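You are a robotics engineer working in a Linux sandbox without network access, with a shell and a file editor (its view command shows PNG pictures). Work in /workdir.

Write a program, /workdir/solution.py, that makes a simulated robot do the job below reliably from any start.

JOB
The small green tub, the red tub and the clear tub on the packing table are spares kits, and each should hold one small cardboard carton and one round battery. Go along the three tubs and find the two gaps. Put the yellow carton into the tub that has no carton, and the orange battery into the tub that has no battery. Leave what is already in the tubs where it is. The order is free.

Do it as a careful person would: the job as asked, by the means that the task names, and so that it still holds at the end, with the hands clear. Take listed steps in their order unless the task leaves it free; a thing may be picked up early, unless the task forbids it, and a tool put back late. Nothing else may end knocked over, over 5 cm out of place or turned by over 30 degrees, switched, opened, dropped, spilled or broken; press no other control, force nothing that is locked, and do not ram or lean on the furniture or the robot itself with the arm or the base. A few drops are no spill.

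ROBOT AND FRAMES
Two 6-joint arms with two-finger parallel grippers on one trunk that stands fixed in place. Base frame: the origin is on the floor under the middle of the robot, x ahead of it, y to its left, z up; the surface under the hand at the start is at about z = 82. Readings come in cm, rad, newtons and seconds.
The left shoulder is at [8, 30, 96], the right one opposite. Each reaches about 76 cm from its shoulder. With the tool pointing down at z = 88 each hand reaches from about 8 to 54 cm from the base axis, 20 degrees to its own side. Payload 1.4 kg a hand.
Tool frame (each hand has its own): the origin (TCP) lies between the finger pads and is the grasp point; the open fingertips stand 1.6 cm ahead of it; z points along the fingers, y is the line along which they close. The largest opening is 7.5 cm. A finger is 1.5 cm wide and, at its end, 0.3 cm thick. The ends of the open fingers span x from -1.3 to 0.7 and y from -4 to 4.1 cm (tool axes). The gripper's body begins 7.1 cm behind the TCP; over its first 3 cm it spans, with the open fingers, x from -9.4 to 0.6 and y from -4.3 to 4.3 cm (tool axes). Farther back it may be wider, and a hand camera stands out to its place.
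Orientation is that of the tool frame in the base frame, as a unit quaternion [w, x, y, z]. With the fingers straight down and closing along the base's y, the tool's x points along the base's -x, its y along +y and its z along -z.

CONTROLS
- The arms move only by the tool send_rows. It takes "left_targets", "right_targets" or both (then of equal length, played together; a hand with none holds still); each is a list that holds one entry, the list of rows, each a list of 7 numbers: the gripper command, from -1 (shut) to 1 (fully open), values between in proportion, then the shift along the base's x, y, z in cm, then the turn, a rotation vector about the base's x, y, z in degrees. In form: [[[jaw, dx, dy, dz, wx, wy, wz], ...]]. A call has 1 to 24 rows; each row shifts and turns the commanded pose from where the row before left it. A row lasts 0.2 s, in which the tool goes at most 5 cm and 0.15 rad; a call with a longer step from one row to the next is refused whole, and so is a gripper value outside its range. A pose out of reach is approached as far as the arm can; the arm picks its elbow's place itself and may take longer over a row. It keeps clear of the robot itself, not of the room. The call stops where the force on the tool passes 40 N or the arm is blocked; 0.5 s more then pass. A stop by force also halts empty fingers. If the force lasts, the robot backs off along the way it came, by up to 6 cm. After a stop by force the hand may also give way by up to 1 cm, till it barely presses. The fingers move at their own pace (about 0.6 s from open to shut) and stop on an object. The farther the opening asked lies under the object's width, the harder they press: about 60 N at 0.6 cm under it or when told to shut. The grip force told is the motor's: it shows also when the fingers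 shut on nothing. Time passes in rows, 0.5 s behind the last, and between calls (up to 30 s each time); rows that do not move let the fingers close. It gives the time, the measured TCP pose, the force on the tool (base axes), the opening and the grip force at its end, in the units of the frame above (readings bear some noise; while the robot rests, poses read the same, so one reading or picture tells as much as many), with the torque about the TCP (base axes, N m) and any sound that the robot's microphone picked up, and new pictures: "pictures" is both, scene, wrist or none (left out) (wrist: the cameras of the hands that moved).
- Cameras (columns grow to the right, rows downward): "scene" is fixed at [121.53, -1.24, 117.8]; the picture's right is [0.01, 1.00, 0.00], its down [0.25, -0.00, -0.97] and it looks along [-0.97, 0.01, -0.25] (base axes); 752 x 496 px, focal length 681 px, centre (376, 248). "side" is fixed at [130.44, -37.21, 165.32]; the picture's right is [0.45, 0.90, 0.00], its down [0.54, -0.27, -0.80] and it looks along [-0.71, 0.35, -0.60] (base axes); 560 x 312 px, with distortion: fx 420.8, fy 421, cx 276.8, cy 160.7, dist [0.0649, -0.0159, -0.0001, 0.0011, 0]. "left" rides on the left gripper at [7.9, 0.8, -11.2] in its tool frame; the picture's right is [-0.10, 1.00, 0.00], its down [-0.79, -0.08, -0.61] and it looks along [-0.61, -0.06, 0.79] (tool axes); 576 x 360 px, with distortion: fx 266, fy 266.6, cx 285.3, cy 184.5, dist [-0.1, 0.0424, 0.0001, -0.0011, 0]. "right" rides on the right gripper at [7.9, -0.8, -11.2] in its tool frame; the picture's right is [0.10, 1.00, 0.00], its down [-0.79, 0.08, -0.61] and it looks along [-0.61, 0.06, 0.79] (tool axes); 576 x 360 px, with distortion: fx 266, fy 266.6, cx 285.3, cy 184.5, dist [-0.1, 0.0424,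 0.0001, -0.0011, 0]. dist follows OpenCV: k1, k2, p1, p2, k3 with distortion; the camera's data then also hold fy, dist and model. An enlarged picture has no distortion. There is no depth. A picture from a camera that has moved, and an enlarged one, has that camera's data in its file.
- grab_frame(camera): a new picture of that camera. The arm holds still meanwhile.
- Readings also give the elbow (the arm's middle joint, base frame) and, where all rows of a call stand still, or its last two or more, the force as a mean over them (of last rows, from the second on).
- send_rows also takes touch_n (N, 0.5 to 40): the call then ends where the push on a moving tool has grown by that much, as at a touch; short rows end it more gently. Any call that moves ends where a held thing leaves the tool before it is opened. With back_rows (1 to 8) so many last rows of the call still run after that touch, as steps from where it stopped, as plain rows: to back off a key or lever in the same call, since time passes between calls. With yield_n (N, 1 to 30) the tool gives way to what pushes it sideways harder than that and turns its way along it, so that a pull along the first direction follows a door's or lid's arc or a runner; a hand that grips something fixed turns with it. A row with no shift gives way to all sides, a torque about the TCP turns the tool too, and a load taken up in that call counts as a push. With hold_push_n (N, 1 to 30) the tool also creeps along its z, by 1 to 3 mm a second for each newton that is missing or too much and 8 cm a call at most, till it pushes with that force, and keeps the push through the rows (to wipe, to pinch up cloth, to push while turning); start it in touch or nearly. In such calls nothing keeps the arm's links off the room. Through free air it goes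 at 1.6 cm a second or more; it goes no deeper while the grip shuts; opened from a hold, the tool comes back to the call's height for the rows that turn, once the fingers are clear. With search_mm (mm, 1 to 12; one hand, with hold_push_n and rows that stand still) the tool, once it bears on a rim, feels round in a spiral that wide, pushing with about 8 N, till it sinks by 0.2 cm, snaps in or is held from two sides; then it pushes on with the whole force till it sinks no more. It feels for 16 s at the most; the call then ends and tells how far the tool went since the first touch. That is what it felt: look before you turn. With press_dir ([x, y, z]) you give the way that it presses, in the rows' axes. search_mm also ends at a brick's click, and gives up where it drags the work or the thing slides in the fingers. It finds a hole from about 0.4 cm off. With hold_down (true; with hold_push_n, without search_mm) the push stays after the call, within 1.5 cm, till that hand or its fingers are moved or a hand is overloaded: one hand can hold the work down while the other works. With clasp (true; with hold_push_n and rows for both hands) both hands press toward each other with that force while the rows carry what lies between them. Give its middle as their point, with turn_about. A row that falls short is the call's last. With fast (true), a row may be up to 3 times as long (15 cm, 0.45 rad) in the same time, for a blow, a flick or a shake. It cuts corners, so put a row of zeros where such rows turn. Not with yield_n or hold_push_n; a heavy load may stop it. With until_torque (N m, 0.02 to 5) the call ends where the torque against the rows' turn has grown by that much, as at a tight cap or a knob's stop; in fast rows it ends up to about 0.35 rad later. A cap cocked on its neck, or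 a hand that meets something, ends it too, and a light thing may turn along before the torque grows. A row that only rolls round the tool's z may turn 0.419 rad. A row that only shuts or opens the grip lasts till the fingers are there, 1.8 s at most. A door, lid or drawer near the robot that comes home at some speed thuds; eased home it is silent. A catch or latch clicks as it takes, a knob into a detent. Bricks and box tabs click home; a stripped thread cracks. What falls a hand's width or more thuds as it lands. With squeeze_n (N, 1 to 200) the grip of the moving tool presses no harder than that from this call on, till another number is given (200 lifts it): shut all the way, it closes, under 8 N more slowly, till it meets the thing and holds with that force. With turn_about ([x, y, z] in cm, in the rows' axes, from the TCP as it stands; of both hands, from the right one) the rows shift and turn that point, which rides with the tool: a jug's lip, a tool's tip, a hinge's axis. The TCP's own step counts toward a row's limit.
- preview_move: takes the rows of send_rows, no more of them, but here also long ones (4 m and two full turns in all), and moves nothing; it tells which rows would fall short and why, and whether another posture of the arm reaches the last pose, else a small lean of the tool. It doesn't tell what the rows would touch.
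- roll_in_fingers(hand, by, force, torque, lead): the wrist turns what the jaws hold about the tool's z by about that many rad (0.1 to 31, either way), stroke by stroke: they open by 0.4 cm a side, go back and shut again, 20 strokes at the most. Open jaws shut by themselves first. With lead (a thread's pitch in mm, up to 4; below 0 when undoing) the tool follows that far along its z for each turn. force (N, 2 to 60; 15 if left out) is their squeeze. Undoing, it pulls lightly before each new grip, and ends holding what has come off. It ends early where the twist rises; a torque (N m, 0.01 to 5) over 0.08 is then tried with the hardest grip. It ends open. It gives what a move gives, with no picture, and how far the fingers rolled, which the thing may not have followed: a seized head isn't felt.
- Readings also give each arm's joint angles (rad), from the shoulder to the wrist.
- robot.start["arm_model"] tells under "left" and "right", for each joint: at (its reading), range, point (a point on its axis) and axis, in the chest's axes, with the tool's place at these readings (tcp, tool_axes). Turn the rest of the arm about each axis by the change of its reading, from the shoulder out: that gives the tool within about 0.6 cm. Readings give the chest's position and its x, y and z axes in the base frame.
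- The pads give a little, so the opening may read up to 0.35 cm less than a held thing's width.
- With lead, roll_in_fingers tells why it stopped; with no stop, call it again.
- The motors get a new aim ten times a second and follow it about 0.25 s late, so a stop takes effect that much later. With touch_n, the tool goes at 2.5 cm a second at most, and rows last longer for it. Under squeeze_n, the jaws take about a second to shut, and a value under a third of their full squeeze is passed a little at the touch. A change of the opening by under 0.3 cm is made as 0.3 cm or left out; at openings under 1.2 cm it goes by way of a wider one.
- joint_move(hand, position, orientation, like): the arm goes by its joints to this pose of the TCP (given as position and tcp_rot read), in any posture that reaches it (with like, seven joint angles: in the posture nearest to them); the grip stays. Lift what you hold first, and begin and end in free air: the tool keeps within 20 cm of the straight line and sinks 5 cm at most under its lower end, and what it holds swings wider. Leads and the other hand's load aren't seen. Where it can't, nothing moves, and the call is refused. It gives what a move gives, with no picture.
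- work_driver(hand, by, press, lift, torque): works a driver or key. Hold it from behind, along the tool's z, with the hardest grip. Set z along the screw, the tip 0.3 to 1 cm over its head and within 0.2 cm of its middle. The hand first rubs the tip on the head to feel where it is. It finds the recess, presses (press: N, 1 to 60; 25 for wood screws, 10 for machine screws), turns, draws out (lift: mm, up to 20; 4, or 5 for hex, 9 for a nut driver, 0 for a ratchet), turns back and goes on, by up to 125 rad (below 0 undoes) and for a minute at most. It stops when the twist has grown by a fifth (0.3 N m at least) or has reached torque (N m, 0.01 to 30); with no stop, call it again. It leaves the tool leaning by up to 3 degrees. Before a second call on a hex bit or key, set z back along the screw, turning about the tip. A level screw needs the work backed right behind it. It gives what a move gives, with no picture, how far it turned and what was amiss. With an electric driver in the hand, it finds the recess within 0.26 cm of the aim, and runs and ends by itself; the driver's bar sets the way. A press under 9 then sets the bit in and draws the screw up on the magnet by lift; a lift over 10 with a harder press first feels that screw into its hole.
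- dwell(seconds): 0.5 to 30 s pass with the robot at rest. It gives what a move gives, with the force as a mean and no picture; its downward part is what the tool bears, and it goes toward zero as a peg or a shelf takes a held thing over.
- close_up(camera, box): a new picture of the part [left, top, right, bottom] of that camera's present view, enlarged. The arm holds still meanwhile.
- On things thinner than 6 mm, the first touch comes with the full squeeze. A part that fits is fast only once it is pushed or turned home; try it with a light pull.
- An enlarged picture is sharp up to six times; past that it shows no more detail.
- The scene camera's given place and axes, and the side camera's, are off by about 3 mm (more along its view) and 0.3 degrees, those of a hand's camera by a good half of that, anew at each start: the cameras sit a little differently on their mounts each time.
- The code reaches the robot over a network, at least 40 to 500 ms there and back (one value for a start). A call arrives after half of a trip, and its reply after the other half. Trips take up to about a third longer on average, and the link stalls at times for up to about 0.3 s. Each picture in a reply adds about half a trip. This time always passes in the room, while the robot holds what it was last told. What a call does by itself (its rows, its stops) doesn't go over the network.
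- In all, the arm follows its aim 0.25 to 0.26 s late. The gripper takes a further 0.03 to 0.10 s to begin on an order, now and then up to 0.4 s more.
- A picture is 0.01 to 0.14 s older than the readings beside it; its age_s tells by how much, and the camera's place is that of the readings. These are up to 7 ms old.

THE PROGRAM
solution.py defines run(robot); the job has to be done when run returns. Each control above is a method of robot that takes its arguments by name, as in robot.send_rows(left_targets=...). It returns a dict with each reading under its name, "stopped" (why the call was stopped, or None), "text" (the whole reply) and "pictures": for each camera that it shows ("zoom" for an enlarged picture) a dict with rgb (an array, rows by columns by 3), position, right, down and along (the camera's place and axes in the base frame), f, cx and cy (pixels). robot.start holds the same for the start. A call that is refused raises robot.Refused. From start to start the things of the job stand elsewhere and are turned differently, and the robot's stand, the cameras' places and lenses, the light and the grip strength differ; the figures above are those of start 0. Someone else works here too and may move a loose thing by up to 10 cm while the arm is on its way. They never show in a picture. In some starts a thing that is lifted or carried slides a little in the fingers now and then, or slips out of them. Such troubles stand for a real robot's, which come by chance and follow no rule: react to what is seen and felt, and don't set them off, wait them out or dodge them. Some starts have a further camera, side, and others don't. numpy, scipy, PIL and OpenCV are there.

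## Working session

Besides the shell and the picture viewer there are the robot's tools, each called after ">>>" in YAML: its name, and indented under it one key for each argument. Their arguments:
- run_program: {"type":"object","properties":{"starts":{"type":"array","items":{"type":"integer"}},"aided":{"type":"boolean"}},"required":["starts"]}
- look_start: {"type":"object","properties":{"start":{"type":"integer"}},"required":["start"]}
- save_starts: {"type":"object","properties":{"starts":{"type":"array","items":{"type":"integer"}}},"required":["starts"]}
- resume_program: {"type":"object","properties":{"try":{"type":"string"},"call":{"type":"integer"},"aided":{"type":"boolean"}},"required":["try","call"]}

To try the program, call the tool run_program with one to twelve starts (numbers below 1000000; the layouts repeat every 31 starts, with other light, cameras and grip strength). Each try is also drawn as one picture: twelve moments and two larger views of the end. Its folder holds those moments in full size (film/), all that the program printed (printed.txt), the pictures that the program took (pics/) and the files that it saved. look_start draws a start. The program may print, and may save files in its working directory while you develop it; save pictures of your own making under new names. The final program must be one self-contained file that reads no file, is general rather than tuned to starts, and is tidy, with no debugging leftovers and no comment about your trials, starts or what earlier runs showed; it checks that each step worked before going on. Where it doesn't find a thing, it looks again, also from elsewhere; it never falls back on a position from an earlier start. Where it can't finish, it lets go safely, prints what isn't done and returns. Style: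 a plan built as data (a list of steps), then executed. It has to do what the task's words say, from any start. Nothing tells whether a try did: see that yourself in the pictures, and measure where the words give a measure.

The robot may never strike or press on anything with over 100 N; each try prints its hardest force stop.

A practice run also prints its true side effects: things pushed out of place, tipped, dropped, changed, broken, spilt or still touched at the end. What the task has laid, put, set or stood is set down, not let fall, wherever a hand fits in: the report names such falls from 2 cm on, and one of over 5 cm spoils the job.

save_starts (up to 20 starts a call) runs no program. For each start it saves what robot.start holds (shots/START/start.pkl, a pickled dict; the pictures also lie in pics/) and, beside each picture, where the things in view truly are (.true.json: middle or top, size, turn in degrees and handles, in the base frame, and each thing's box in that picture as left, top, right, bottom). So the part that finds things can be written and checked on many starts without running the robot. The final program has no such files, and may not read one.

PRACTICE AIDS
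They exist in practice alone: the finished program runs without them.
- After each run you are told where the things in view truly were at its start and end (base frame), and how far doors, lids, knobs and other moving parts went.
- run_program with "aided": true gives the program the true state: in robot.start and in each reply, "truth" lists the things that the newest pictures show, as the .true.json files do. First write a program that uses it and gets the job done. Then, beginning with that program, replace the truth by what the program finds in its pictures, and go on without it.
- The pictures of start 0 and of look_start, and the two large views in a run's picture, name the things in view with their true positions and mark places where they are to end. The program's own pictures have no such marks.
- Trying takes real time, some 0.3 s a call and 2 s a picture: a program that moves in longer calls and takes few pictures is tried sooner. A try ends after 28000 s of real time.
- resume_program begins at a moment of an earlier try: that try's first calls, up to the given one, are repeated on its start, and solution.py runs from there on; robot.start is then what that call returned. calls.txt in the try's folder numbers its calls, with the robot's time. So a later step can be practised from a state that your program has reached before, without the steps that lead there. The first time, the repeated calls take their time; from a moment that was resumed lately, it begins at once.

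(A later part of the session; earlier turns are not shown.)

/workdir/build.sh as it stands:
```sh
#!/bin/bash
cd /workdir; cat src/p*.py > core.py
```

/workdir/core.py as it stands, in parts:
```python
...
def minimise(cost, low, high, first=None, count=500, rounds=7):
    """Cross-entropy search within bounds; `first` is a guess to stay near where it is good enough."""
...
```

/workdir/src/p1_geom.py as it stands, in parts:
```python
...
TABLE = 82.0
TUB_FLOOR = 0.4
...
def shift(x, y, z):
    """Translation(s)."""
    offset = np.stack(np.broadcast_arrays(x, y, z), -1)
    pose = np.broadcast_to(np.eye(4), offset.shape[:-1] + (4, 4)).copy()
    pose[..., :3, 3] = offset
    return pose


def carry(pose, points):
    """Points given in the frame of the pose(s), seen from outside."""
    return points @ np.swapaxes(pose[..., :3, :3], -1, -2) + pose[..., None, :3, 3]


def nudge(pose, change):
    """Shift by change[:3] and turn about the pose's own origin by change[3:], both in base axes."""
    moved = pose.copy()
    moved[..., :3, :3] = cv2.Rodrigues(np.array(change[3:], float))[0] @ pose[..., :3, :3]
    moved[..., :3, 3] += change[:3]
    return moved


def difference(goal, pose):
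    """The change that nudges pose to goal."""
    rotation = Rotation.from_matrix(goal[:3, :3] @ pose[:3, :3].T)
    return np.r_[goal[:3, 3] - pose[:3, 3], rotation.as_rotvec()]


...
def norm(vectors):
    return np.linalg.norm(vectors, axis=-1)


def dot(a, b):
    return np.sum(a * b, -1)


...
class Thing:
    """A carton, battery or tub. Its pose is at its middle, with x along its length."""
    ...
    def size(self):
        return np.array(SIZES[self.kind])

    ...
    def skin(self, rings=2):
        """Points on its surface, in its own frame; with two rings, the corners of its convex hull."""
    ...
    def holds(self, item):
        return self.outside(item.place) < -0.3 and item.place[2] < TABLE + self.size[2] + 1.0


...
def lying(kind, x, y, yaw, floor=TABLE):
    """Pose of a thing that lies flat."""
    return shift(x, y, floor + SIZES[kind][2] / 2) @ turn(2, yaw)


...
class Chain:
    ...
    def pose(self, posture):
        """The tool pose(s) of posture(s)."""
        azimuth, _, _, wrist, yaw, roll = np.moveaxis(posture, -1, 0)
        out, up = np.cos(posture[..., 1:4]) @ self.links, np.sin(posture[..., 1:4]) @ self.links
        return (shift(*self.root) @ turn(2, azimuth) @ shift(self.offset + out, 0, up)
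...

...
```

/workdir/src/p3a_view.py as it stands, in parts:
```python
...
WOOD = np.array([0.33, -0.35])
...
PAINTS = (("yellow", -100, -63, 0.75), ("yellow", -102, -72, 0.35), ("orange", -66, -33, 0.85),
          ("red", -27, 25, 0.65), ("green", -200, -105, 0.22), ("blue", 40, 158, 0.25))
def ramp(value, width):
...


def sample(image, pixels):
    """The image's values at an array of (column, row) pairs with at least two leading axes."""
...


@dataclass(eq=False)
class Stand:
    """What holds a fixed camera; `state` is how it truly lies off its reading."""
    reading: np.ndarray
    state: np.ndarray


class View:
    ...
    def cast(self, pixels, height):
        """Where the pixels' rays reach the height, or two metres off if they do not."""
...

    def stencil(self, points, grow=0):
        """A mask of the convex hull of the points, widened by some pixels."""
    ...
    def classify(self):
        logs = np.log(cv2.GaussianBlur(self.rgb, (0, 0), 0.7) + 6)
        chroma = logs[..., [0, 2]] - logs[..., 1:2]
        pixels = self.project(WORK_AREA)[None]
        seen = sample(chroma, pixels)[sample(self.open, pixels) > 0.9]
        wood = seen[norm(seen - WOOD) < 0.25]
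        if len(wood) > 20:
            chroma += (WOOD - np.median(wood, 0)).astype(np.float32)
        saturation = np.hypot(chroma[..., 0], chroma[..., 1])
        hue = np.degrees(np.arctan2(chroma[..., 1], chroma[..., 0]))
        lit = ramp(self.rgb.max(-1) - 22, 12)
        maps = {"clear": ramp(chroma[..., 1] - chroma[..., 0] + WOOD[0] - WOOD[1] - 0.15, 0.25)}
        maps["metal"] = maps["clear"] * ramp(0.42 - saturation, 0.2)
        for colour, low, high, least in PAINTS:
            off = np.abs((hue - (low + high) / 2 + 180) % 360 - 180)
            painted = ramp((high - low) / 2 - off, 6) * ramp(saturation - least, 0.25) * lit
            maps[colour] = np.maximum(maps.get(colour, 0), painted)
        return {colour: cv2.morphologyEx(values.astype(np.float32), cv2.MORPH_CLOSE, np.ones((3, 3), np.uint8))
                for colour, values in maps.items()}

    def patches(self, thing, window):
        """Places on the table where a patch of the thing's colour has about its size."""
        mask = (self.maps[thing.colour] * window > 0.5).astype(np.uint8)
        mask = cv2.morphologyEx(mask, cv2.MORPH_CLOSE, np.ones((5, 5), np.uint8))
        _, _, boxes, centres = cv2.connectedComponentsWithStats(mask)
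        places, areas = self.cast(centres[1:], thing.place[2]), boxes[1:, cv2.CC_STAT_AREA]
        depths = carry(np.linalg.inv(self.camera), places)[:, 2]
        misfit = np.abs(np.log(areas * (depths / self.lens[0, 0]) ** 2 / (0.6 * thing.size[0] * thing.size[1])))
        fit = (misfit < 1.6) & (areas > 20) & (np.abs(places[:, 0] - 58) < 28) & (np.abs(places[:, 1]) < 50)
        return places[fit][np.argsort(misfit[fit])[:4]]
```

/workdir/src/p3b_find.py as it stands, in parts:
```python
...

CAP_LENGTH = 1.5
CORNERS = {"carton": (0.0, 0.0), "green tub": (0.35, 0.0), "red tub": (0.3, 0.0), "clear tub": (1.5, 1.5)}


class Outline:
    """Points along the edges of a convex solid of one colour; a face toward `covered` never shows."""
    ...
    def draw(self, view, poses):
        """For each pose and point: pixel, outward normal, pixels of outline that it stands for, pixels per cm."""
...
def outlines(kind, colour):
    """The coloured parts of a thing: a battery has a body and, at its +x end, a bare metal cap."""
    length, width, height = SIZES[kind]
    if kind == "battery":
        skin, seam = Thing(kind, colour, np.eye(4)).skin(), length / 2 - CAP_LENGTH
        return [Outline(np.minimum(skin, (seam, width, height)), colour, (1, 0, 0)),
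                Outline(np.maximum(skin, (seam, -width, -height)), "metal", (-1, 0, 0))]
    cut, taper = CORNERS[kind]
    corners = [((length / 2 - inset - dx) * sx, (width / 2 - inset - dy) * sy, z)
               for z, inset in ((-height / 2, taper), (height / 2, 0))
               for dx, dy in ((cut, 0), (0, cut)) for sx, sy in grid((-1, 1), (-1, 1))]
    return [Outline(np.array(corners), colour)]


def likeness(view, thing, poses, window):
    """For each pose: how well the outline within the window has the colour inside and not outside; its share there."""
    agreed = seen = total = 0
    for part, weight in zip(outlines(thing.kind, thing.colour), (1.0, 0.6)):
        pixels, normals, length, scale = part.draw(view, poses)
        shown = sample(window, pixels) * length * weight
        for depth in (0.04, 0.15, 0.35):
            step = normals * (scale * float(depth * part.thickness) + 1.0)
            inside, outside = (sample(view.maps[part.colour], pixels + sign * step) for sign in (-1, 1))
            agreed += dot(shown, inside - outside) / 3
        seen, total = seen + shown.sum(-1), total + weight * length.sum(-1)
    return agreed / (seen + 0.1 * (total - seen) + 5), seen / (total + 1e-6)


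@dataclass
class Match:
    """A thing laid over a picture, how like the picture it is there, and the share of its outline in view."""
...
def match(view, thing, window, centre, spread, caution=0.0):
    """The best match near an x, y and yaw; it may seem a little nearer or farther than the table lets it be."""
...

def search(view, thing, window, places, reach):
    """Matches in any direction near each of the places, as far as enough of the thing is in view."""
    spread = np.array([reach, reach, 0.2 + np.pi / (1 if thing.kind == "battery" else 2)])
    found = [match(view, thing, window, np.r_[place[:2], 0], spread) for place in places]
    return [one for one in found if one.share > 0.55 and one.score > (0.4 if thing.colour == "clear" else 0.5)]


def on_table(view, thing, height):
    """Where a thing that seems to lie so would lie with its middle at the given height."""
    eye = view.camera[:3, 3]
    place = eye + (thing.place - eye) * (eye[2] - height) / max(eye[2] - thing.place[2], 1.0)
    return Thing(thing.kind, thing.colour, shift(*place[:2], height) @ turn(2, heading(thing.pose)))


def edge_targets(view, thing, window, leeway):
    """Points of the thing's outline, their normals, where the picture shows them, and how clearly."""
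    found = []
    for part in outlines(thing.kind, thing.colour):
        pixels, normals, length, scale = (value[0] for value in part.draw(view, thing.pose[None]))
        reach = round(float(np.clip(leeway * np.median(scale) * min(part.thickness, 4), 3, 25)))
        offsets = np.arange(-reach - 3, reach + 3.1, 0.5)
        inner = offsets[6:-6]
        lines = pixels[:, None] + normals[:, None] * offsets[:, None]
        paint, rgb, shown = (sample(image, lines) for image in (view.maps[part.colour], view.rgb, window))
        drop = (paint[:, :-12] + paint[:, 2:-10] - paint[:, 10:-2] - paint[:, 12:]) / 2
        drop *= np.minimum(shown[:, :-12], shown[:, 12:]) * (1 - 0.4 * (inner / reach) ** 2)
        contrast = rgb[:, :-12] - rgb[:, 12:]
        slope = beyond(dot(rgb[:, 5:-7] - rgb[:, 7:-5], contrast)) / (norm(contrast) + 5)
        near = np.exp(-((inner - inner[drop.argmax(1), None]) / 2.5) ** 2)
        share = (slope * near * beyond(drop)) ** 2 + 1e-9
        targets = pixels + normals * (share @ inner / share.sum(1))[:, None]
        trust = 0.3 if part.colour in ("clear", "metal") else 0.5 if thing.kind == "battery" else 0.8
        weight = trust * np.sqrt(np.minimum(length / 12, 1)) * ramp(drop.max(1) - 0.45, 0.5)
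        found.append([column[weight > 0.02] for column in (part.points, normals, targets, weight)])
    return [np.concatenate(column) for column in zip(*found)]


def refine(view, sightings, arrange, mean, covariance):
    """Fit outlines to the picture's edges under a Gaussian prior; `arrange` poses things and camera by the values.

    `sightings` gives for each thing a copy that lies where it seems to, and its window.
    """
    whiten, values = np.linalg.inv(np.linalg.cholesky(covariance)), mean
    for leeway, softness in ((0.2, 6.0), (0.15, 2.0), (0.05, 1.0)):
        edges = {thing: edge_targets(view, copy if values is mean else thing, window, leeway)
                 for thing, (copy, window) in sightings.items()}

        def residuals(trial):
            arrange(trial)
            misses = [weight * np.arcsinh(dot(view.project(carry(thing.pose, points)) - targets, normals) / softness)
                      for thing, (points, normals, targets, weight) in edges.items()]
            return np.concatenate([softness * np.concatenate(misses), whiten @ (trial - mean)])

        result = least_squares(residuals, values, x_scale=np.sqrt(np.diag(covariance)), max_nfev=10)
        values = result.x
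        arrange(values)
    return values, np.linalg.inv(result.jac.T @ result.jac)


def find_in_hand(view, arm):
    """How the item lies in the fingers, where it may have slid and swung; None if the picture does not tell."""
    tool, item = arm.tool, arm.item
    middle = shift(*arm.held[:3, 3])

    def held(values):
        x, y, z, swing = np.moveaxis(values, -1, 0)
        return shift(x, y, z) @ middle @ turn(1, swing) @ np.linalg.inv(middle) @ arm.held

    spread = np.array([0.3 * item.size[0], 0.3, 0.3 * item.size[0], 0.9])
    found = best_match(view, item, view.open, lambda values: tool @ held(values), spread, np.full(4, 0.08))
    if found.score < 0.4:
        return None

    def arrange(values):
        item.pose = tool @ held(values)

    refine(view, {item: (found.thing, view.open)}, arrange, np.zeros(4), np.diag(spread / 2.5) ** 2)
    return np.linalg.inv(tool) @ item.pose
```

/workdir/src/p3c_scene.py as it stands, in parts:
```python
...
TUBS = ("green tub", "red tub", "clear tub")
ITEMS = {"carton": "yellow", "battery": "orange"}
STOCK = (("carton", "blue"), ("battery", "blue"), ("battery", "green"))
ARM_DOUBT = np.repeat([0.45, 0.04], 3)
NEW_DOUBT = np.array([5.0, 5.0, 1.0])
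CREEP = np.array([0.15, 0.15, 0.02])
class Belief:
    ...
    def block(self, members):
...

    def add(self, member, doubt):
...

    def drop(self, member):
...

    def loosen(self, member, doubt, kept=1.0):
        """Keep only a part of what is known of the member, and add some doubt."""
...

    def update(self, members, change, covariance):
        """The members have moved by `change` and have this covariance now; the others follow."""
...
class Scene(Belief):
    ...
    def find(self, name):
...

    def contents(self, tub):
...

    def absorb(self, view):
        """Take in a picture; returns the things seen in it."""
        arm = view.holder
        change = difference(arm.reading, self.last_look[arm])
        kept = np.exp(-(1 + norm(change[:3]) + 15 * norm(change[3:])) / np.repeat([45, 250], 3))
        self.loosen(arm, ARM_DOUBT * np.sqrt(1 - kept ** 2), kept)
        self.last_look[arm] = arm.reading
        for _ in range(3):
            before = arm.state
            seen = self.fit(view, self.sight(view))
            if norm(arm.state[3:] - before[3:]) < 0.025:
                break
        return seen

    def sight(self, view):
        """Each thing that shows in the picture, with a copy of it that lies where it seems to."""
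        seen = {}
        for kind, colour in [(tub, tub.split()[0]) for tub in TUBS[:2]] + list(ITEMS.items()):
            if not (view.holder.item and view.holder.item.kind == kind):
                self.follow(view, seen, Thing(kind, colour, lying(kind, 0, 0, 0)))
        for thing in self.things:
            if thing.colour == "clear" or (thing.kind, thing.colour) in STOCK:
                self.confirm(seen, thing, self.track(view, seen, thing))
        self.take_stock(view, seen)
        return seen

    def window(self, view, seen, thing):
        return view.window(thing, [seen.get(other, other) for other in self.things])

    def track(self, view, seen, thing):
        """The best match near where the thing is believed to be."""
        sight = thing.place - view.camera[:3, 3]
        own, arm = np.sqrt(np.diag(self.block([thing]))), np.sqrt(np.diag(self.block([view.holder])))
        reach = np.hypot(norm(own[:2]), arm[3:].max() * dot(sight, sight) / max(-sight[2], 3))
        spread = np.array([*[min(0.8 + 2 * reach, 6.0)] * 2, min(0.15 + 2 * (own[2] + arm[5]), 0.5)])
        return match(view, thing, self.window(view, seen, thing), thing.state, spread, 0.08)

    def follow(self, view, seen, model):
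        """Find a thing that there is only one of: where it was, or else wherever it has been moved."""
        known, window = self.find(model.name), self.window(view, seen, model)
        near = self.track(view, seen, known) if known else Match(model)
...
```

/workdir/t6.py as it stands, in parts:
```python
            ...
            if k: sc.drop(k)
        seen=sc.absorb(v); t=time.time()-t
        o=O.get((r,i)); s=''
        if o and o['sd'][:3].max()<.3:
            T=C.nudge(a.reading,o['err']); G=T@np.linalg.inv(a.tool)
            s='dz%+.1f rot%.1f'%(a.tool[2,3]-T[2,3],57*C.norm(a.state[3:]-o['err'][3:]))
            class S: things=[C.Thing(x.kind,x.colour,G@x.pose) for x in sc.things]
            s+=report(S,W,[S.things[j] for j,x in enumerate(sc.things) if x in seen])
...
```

View /workdir/v/a.png

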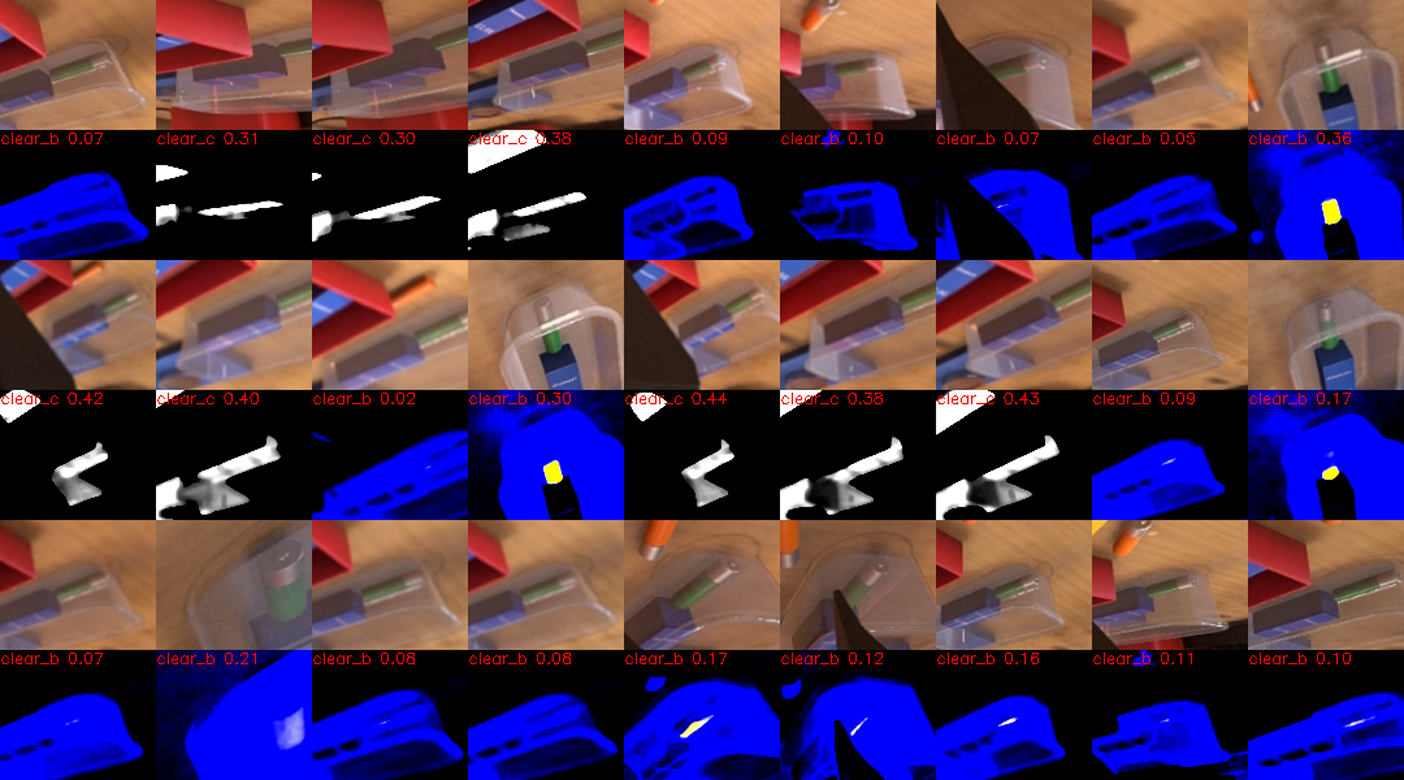

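```bash
cd /workdir; python - <<'E'
s=open('src/p1_geom.py').read()
a=s.index("def nudge");b=s.index("def difference")
s=s[:a]+'''def nudge(pose, change):
    """Shift by change[:3] and turn about the pose's own origin by change[3:], both in base axes."""
    change = np.asarray(change, float)
    moved = shift(*np.moveaxis(pose[..., :3, 3] + change[..., :3], -1, 0))
    moved[..., :3, :3] = Rotation.from_rotvec(change[..., 3:]).as_matrix() @ pose[..., :3, :3]
    return moved


'''+s[b:]
open('src/p1_geom.py','w').write(s)

s=open('src/p3a_view.py').read()
a=s.index('        maps = {"clear"');b=s.index("    def patches")
s=s[:a]+'''        maps = {"clear": ramp(chroma[..., 1] - chroma[..., 0] + WOOD[0] - WOOD[1] - 0.15, 0.25)
                * ramp(0.45 - saturation, 0.2)}
        for colour, low, high, least in PAINTS:
            off = np.abs((hue - (low + high) / 2 + 180) % 360 - 180)
            painted = ramp((high - low) / 2 - off, 6) * ramp(saturation - least, 0.25) * lit
            maps[colour] = np.maximum(maps.get(colour, 0), painted)
        maps["green tub"] = fill_patches(maps["green"])
        maps["green"] = np.maximum(maps["green"], ramp(-chroma.sum(-1) - 0.15, 0.12) * ramp(0.45 - saturation, 0.1))
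        return {colour: cv2.morphologyEx(values.astype(np.float32), cv2.MORPH_CLOSE, np.ones((3, 3), np.uint8))
                for colour, values in maps.items()}

    def patches(self, colour, height, window, areas):
        """Places at this height where a patch of the colour has an area within the range, and those areas."""
        mask = (self.maps[colour] * window > 0.5).astype(np.uint8)
        mask = cv2.morphologyEx(mask, cv2.MORPH_CLOSE, np.ones((5, 5), np.uint8))
        _, _, boxes, centres = cv2.connectedComponentsWithStats(mask)
        places, counts = self.cast(centres[1:], height), boxes[1:, cv2.CC_STAT_AREA]
        sizes = counts * (carry(np.linalg.inv(self.camera), places)[:, 2] / self.lens[0, 0]) ** 2
        fit = ((sizes > areas[0]) & (sizes < areas[1]) & (counts > 20)
               & (np.abs(places[:, 0] - 58) < 28) & (np.abs(places[:, 1]) < 50))
        return sorted(zip(places[fit], sizes[fit]), key=lambda patch: -patch[1])[:5]


'''
s=s.replace('''@dataclass(eq=False)
class Stand''','''def fill_patches(values):
    """Fill the convex hull of each large patch, so that a label on a tub counts as the tub."""
    mask = cv2.morphologyEx((values > 0.5).astype(np.uint8), cv2.MORPH_OPEN, np.ones((3, 3), np.uint8))
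    filled = np.zeros_like(mask)
    for contour in cv2.findContours(mask, cv2.RETR_EXTERNAL, cv2.CHAIN_APPROX_SIMPLE)[0]:
        cv2.fillConvexPoly(filled, cv2.convexHull(contour), 1)
    return np.maximum(values, cv2.erode(filled, np.ones((3, 3), np.uint8)))


@dataclass(eq=False)
class Stand''')
s=s.replace('''    reading: np.ndarray
    state: np.ndarray
''','''    reading: np.ndarray
    state: np.ndarray
''')
open('src/p3a_view.py','w').write(s)

s=open('src/p3b_find.py').read()
s=s.replace('"metal", (-1','"clear", (-1').replace('part.colour in ("clear", "metal")','part.colour == "clear"')
s=s.replace("return [Outline(np.array(corners), colour)]",'return [Outline(np.array(corners), kind if kind == "green tub" else colour)]')
a=s.index("def likeness");b=s.index("@dataclass\nclass Match")
s=s[:a]+'''def likeness(view, thing, poses, window):
    """For each pose: how well the outline within the window has the colour inside and not outside; its share there."""
    scores, shares = [], []
    for part in outlines(thing.kind, thing.colour):
        pixels, normals, length, scale = part.draw(view, poses)
        shown, agreed = sample(window, pixels) * length, 0
        for depth in (0.04, 0.15, 0.35):
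            step = normals * (scale * float(depth * part.thickness) + 1.0)
            inside, outside = (sample(view.maps[part.colour], pixels + sign * step) for sign in (-1, 1))
            agreed += dot(shown, inside - outside) / 3
        scores.append(agreed / (0.9 * shown.sum(-1) + 0.1 * length.sum(-1) + 5))
        shares.append(shown.sum(-1) / (length.sum(-1) + 1e-6))
    return scores[0] + 0.3 * sum(scores[1:]), shares[0]


'''+s[b:]
a=s.index("def search");b=s.index("def on_table")
s=s[:a]+'''def search(view, thing, window, places, reach):
    """The best match in any direction near any of the places that has enough of the thing in view."""
    spread = np.array([reach, reach, 0.2 + np.pi / (1 if thing.kind == "battery" else 2)])
    found = [match(view, thing, window, np.r_[place[:2], 0], spread) for place in places]
    return max((one for one in found if one.share > 0.5), key=lambda one: one.score, default=Match(thing))


def discover(view, thing, window, near=lambda place: True):
    """The best match on a patch that has the thing's colour and about its size."""
    patches = view.patches(thing.colour, thing.place[2], window, PATCH_AREAS[thing.kind])
    return search(view, thing, window, [place for place, _ in patches if near(place)], 0.3 * thing.size[0])


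'''+s[b:]
s=s.replace("CAP_LENGTH = 1.5\n",'CAP_LENGTH = 1.5\nPATCH_AREAS = {"carton": (7, 60), "battery": (0.9, 10), "green tub": (30, 300), "red tub": (30, 350)}\n')
open('src/p3b_find.py','w').write(s)

s=open('src/p3c_scene.py').read()
s=s[:s.index("    def absorb")]
s+='''    def absorb(self, view):
        """Take in a hand camera's picture; returns the things seen in it."""
        arm = view.holder
        change = difference(arm.reading, self.last_look[arm])
        kept = np.exp(-(1 + norm(change[:3]) + 15 * norm(change[3:])) / np.repeat([45, 250], 3))
        self.loosen(arm, ARM_DOUBT * np.sqrt(1 - kept ** 2), kept)
        self.last_look[arm] = arm.reading
        for _ in range(3):
            expected, count = arm.state, len(self.members)
            arm.state = self.align(view)
            seen = self.fit(view, self.sight(view), expected)
            if len(self.members) <= count or norm(arm.state[3:] - expected[3:]) < 0.02:
                return seen
        return seen

    def align(self, view):
        """The arm's error that best lays the known things over the picture, all of them together."""
        arm, marks = view.holder, [thing for thing in self.things if (thing.kind, thing.colour) not in STOCK]
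        marks = [thing for thing in marks if likeness(view, thing, thing.pose[None], view.open)[1] > 0.05]
        spread = np.linalg.cholesky(self.block([arm]) + np.diag(0.25 * ARM_DOUBT) ** 2)

        def cost(values):
            moved = arm.tool @ np.linalg.inv(nudge(arm.reading, arm.state + values @ spread.T))
            found = [likeness(view, thing, moved @ thing.pose, view.open) for thing in marks]
            return 0.012 * dot(values, values) - sum(score * np.sqrt(share) for score, share in found)

        return arm.state + spread @ minimise(cost, [-2.8] * 6, [2.8] * 6, count=250, rounds=9)[0] * bool(marks)

    def sight(self, view):
        """Each thing that shows in the picture, with a copy of it that lies where it seems to."""
        seen = {}
        for kind, colour in [(tub, tub.split()[0]) for tub in TUBS[:2]] + list(ITEMS.items()):
            if not (view.holder.item and view.holder.item.kind == kind):
                self.follow(view, seen, Thing(kind, colour, lying(kind, 0, 0, 0)))
        for thing in self.things:
            if thing.colour == "clear" or (thing.kind, thing.colour) in STOCK:
                near = self.track(view, seen, thing)
                if near.score > 0.5 and near.share > 0.35:
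                    seen[thing] = near.thing
        return seen

    def window(self, view, seen, thing):
        return view.window(thing, [seen.get(other, other) for other in self.things])

    def track(self, view, seen, thing):
        """The best match near where the thing is believed to be."""
        spread = np.sqrt(np.diag(self.block([thing]))) + (0.6, 0.6, 0.08)
        return match(view, thing, self.window(view, seen, thing), thing.state, np.minimum(spread, 2), 0.06)

    def follow(self, view, seen, model):
        """Find a thing that there is only one of: where it was, or else wherever it has been moved."""
        known, best = self.find(model.name), Match(model)
        near = self.track(view, seen, known) if known else best
        if near.score < 0.8:
            best = discover(view, model, self.window(view, seen, model),
                            lambda place: not known or near.share > 0.7 or norm(place - known.place) < 14)
        if best.score > max(0.55, near.score + 0.15):
            seen[self.enter(view, best, [known] if known else [])] = best.thing
        elif near.score > 0.45 and near.share > 0.2:
            seen[known] = near.thing
        elif near.score < 0.2 and near.share > 0.7:
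            self.drop(known)

    def enter(self, view, found, replaced):
        for old in replaced:
            self.drop(old)
        thing = on_table(view, found.thing, TABLE + found.thing.size[2] / 2)
        self.add(thing, NEW_DOUBT)
        self.scores[thing] = found.score
        return thing

    def fit(self, view, seen, expected):
        """Refine the things seen and the arm's error together."""
        arm = view.holder
        for thing in self.things:
            self.loosen(thing, CREEP)
        sightings = {thing: edge_targets(view, copy, self.window(view, seen, thing), 0.2) for thing, copy in seen.items()}
        windows = {thing: self.window(view, seen, thing) for thing in seen}
        arm.state = expected
        if seen:
            members = [arm, *seen]
            mean = np.concatenate([member.state for member in members])

            def arrange(values):
                arm.state = values[:6].copy()
                for thing, state in zip(seen, values[6:].reshape(-1, 3)):
                    thing.state = state

            values, covariance = refine(view, sightings, windows, arrange, mean, self.block(members))
            self.update(members, values - mean, covariance)
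        for thing in self.things:
            if not thing.is_tub:
                inside = any(tub.holds(thing) for tub in self.things if tub.is_tub)
                thing.pose = lying(thing.kind, *thing.state, TABLE + TUB_FLOOR * inside)
        return list(seen)

    def seek_clear_tub(self, view):
        """The clear tub is a pale shape of its size round something blue or green; keep the likeliest one."""
        model = Thing("clear tub", "clear", lying("clear tub", 0, 0, 0))
        window, tubs = view.window(model, self.things), [thing for thing in self.things if thing.is_tub]
        patches = [patch for colour in ("blue", "green") for patch in view.patches(colour, TABLE + 2, window, (1.5, 45))
                   if all(tub.outside(patch[0]) > 0 for tub in tubs)]
        for place, _ in patches:
            found, known = search(view, model, window, [place], 4.5), self.find("clear tub")
            lain = on_table(view, found.thing, model.place[2])
            enclosed = sum(area for other, area in patches if lain.outside(other) < -1.5)
            found.score += 0.4 * min(enclosed / 12, 1)
            if enclosed and found.score > (self.scores[known] + 0.05 if known else 0.7):
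                self.enter(view, found, [known, *self.contents(known)] if known else [])

    def take_stock(self, view, tub):
        """Find the carton and the battery that a tub held before, each if it has one."""
        floor = carry(tub.pose, (tub.skin() - (0, 0, tub.size[2] / 2)) * (0.95, 0.95, 0.3) - (0, 0, tub.size[2] / 2 - 3))
        inside = view.stencil(floor)
        for kind, colour in STOCK:
            if colour != tub.colour:
                model = Thing(kind, colour, lying(kind, 0, 0, 0, TABLE + TUB_FLOOR))
                window = view.window(model, self.things) * inside
                for other in self.contents(tub):
                    if other.kind != kind:
                        window *= 1 - view.stencil(carry(other.pose, other.skin()), 3)
                found = discover(view, model, window)
                rivals = [thing for thing in self.contents(tub) if thing.kind == kind and thing.colour != ITEMS[kind]]
                if (tub.holds(on_table(view, found.thing, model.place[2]))
                        and found.score > max([0.35] + [self.scores[thing] for thing in rivals])):
                    self.enter(view, found, rivals)


'''
open('src/p3c_scene.py','w').write(s)
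s=open('src/p3b_find.py').read()
a=s.index("def refine");b=s.index("        def residuals")
s=s[:a]+'''def refine(view, edges, windows, arrange, mean, covariance):
    """Fit outlines to edges under a Gaussian prior, finding the edges anew; `arrange` poses all by the values."""
    whiten, values = np.linalg.inv(np.linalg.cholesky(covariance)), mean
    for leeway, softness in ((None, 4.0), (0.12, 2.0), (0.05, 1.0)):
        if leeway:
            edges = {thing: edge_targets(view, thing, window, leeway) for thing, window in windows.items()}

'''+s[b:]
s=s.replace('''    refine(view, {item: (found.thing, view.open)}, arrange,''','''    edges = {item: edge_targets(view, found.thing, view.open, 0.2)}
    refine(view, edges, {item: view.open}, arrange,''')
open('src/p3b_find.py','w').write(s)
s=open('t6.py').read()
s=s.replace("seen=sc.absorb(v);","seen=sc.absorb(v)\n        if e['tag']=='survey':\n            sc.seek_clear_tub(v)\n            if i in(3,5): [sc.take_stock(v,x) for x in sc.things if x.is_tub and (x.colour=='green')==(i==5)]\n            seen=sc.absorb(v)\n        pass;")
open('t6.py','w').write(s)
E
./build.sh; python t6.py 4,6,8 | cut -c1-170
```

```text
/workdir/runs/007_start1
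 2 l survey   2.6s dz+0.4 rot1.5 *gre:0.5/0 *red:0.2/1 *car:0.9/1 *bat:0.0/1 *cle:0.5/0
 3 l survey   1.8s dz+0.2 rot0.8 *gre:0.6/0 *red:0.2/0 car:1.0/1 bat:0.1/0 *cle:0.4/0 *r_c:0.6/1 *c_c:0.4/0 *c_b:0.5/1
 4 r survey   2.5s (abs) *gre:0.3/1 *red:0.1/1 *car:0.8/1 *bat:0.3/1 *cle:0.7/1 r_c:0.4/0 c_c:0.5/1 *c_b:0.4/0
 5 r survey   2.6s dz-0.2 rot0.7 *gre:0.1/0 *red:0.0/0 car:0.5/0 *bat:0.5/0 *cle:0.6/0 *r_c:0.3/0 c_c:0.6/0 *c_b:0.7/1 *g_b:0.4/2
 6 l pick_hov 0.6s dz+0.3 rot1.2 *gre:0.5/1 red:0.6/0 *car:0.3/1 bat:0.5/0 cle:0.7/0 r_c:0.8/0 c_c:1.0/0 c_b:0.9/1 g_b:1.0/2
 7 l pick_nea 0.6s dz+0.2 rot1.4 *gre:0.4/1 red:0.5/0 *car:0.3/1 bat:0.4/0 cle:0.7/0 r_c:0.8/0 c_c:0.9/0 c_b:0.9/1 g_b:1.0/2
 9 l lifted   0.5s (abs) *gre:0.3/1 red:0.2/0 bat:0.4/0 cle:0.4/0 r_c:0.2/0 c_c:0.4/0 c_b:0.5/1 *g_b:0.3/2
10 l place_ho 0.5s dz-0.0 rot1.4 *gre:0.1/0 red:0.1/1 bat:0.5/1 cle:0.4/1 r_c:0.2/1 c_c:0.5/0 c_b:0.6/1 *g_b:0.1/1
11 l place_ne 0.9s dz-0.0 rot0.9 *gre:0.2/1 red:0.2/0 bat:0.5/0 cle:0.6/0 r_c:0.1/0 c_c:0.4/0 c_b:0.6/1 *g_b:0.3/1
13 l released 0.7s (abs) *gre:0.3/1 red:0.2/0 bat:0.4/0 cle:0.4/0 r_c:0.2/0 c_c:0.4/0 c_b:0.5/1 *g_b:0.3/1 *car:0.6/2
14 l check    0.8s dz+0.6 rot1.4 *gre:0.9/0 *red:0.2/0 bat:0.2/0 cle:0.3/0 *r_c:0.2/0 c_c:0.4/0 c_b:0.4/1 *g_b:0.7/1 *car:0.8/1
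15 l pick_hov 1.0s dz+0.9 rot3.9 *gre:1.3/0 *red:0.5/2 *bat:0.3/1 cle:0.3/1 r_c:0.5/1 c_c:0.5/1 c_b:0.4/0 g_b:1.3/2 *car:1.3/0
16 l pick_nea 1.1s dz+0.5 rot4.1 *gre:0.9/2 *red:0.2/2 *bat:0.3/2 cle:0.8/1 r_c:0.4/1 c_c:0.6/2 c_b:0.7/0 g_b:0.9/2 car:0.9/0
18 l lifted   0.9s dz+0.9 rot3.1 *gre:1.1/2 *red:0.5/1 cle:0.2/0 *r_c:0.4/1 c_c:0.6/0 c_b:0.5/1 g_b:1.0/1 *car:1.0/1
19 l place_ho 0.8s dz+0.1 rot0.9 gre:0.7/3 *red:0.2/0 cle:0.3/1 r_c:0.1/0 c_c:0.6/1 c_b:0.5/2 g_b:0.5/0 car:0.5/2
20 l place_ne 0.4s dz+0.1 rot0.9 gre:0.8/3 *red:0.2/0 cle:0.3/1 r_c:0.2/0 c_c:0.6/1 c_b:0.6/2 g_b:0.6/0 car:0.6/2
22 l released 0.6s (abs) gre:0.8/3 *red:0.2/1 cle:0.6/0 *r_c:0.1/0 c_c:0.3/0 c_b:0.5/1 g_b:0.6/1 car:0.4/1 *bat:0.4/1
23 l check    1.4s dz+0.1 rot0.8 *gre:0.3/0 *red:0.1/0 *cle:0.2/1 *r_c:0.1/0 *c_c:0.1/0 c_b:0.5/2 *g_b:0.4/0 *car:0.3/2 *bat:0.6/1
/workdir/runs/007_start20
 2 l survey   1.3s dz+0.1 rot0.8 *gre:0.4/0 *red:0.2/0 *car:0.2/0 *cle:0.1/0
 3 l survey   1.2s dz-0.0 rot1.5 *gre:0.5/1 *red:0.1/0 car:0.3/0 *cle:0.4/0 *r_c:0.6/0 *c_c:0.3/1
 4 r survey   2.7s dz+0.3 rot0.7 *gre:0.3/0 *red:0.4/0 *car:0.1/1 *cle:0.5/0 r_c:0.5/0 c_c:0.6/0 *bat:0.2/3
 5 r survey   1.3s dz+0.3 rot1.1 *gre:0.2/0 *red:0.4/0 car:0.0/1 *cle:0.8/0 *r_c:0.5/0 c_c:0.6/1 bat:0.4/3
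 6 r pick_hov 0.7s dz+0.0 rot1.2 *gre:0.3/1 *red:0.4/0 cle:0.8/0 r_c:0.6/0 c_c:0.7/0 bat:0.3/3 *car:0.1/0
 7 r pick_hov 0.7s dz+0.1 rot0.7 gre:0.3/1 *red:0.4/0 cle:0.8/0 r_c:0.6/0 c_c:0.8/0 bat:0.3/3 *car:0.1/0
 8 r pick_nea 0.6s dz+0.0 rot0.7 gre:0.3/1 *red:0.4/0 cle:0.8/0 r_c:0.5/0 c_c:0.7/0 bat:0.3/3 *car:0.1/0
10 r lifted   0.5s dz+0.1 rot0.7 gre:0.2/1 *red:0.3/0 cle:0.7/0 *r_c:0.1/0 c_c:0.6/0 bat:0.3/3
11 r place_ho 0.6s dz-0.1 rot1.8 *gre:0.2/2 *red:0.5/1 cle:0.9/0 r_c:0.3/1 c_c:0.6/0 bat:0.5/3
12 r place_ne 0.6s dz-0.0 rot0.8 *gre:0.6/0 *red:0.6/1 cle:1.2/0 r_c:0.5/1 c_c:0.8/1 bat:0.7/3
14 r released 0.7s (abs) *gre:0.3/1 *red:0.8/1 cle:1.1/1 r_c:0.5/0 c_c:1.0/0 bat:0.7/3 *car:1.0/3
15 r check    1.0s dz-0.1 rot1.0 *gre:0.2/1 *red:0.3/0 *cle:0.8/1 *r_c:0.4/0 c_c:0.5/0 bat:0.4/3 *car:0.2/2
16 l pick_hov 0.7s (abs) gre:0.4/1 *red:0.8/0 *cle:1.0/2 r_c:0.9/0 c_c:1.0/0 *bat:0.7/1 car:0.6/2
17 l pick_nea 0.8s (abs) gre:0.4/1 *red:0.9/0 *cle:1.0/2 r_c:0.9/0 c_c:1.0/0 *bat:0.7/0 car:0.7/2
19 l lifted   0.4s dz+0.2 rot0.4 gre:0.4/1 *red:0.3/0 *cle:0.2/3 r_c:0.2/0 c_c:0.7/0 car:0.1/2
20 l place_ho 0.5s dz-0.0 rot0.4 *gre:0.2/0 *red:0.1/0 cle:0.6/2 *r_c:0.1/0 c_c:0.3/0 car:0.1/1
21 l place_ne 0.6s dz-0.0 rot0.5 *gre:0.1/0 *red:0.0/0 cle:0.6/2 *r_c:0.1/0 c_c:0.3/0 car:0.0/1
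23 l released 0.7s (abs) *gre:0.6/0 *red:0.8/1 cle:0.9/3 *r_c:0.9/2 c_c:1.0/0 *car:0.6/1 *bat:0.9/1
24 l check    0.9s dz-0.0 rot0.9 *gre:0.2/0 *red:0.0/0 cle:0.8/2 *r_c:0.1/1 c_c:0.1/1 *car:0.2/0 *bat:0.3/0
/workdir/runs/007_start28
 2 l survey   2.2s dz+0.1 rot0.3 *gre:0.4/0 *red:0.2/1 *car:0.0/0 *bat:0.1/3 *cle:0.4/0
 3 l survey   1.8s dz+0.1 rot1.1 *gre:0.8/1 *red:0.2/1 *car:0.4/0 bat:0.2/2 *cle:0.4/1 *r_c:0.7/1 *c_c:0.3/0 *c_b:0.9/0
 4 r survey   2.1s dz-0.0 rot0.5 *gre:0.2/1 *red:0.2/0 *car:0.3/1 *bat:0.4/3 *cle:0.4/0 r_c:0.4/0 c_c:0.6/1 *c_b:1.2/2
 5 r survey   2.4s dz+0.1 rot0.9 *gre:0.2/0 *red:0.4/0 *car:0.2/0 *bat:0.3/2 *cle:0.6/0 *r_c:0.7/1 c_c:0.7/0 *c_b:1.1/1
 6 l pick_hov 0.7s dz+0.1 rot0.8 *gre:0.4/0 *red:0.1/0 *car:0.1/0 bat:0.2/2 cle:0.3/0 *r_c:0.1/1 c_c:0.4/0 c_b:0.9/1
 7 l pick_nea 0.7s dz+0.1 rot0.8 *gre:0.5/1 *red:0.1/0 *car:0.1/0 bat:0.2/2 cle:0.3/0 r_c:0.1/1 c_c:0.4/0 c_b:0.8/1
 9 l lifted   0.6s dz+0.1 rot0.8 *gre:0.5/0 *red:0.0/0 bat:0.3/2 cle:0.3/0 *r_c:0.1/1 c_c:0.3/0 c_b:0.8/1
10 l place_ho 0.4s dz-0.0 rot0.6 *gre:0.0/0 red:0.5/0 bat:0.5/2 cle:0.7/0 r_c:0.5/1 c_c:0.7/0 c_b:0.9/1
11 l place_ne 0.5s dz-0.1 rot0.6 *gre:0.1/0 red:0.4/0 bat:0.5/2 cle:0.7/0 r_c:0.5/1 c_c:0.7/0 c_b:1.0/2
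13 l released 0.5s (abs) *gre:0.4/0 red:0.5/0 bat:0.3/2 cle:0.4/0 r_c:0.4/1 c_c:0.8/1 c_b:1.3/2
14 l check    0.5s dz-0.1 rot0.6 *gre:0.1/1 red:0.2/0 bat:0.4/2 cle:0.4/0 r_c:0.3/1 c_c:0.5/0 c_b:0.9/2
15 l pick_hov 1.0s dz+0.1 rot0.5 *gre:0.1/1 *red:0.2/0 *bat:0.2/2 *cle:0.1/1 *r_c:0.1/2 c_c:0.5/1 *c_b:0.3/2
16 l pick_nea 0.6s dz+0.2 rot0.5 *gre:0.1/1 *red:0.2/0 *bat:0.2/2 cle:0.1/1 r_c:0.1/2 c_c:0.5/1 c_b:0.4/2
18 l lifted   0.7s dz+0.2 rot0.3 *gre:0.2/0 *red:0.2/0 *cle:0.2/1 *r_c:0.1/1 c_c:0.4/1 *c_b:0.4/1
19 l place_ho 0.4s dz+0.0 rot0.3 gre:0.3/0 *red:0.2/0 cle:0.2/1 *r_c:0.1/0 c_c:0.3/0 c_b:0.4/1
20 l place_ne 0.4s dz+0.0 rot0.6 gre:0.2/0 *red:0.2/0 cle:0.1/1 *r_c:0.0/1 c_c:0.4/1 c_b:0.5/1
22 l released 0.8s (abs) gre:0.5/0 *red:0.6/0 cle:0.3/0 *r_c:0.4/0 c_c:0.8/0 c_b:0.8/1 *bat:4.6/180
23 l check    0.9s dz+0.2 rot0.3 *gre:0.3/0 *red:0.1/0 cle:0.2/1 *r_c:0.1/0 *c_c:0.2/1 c_b:0.5/1 *bat:4.3/179
```

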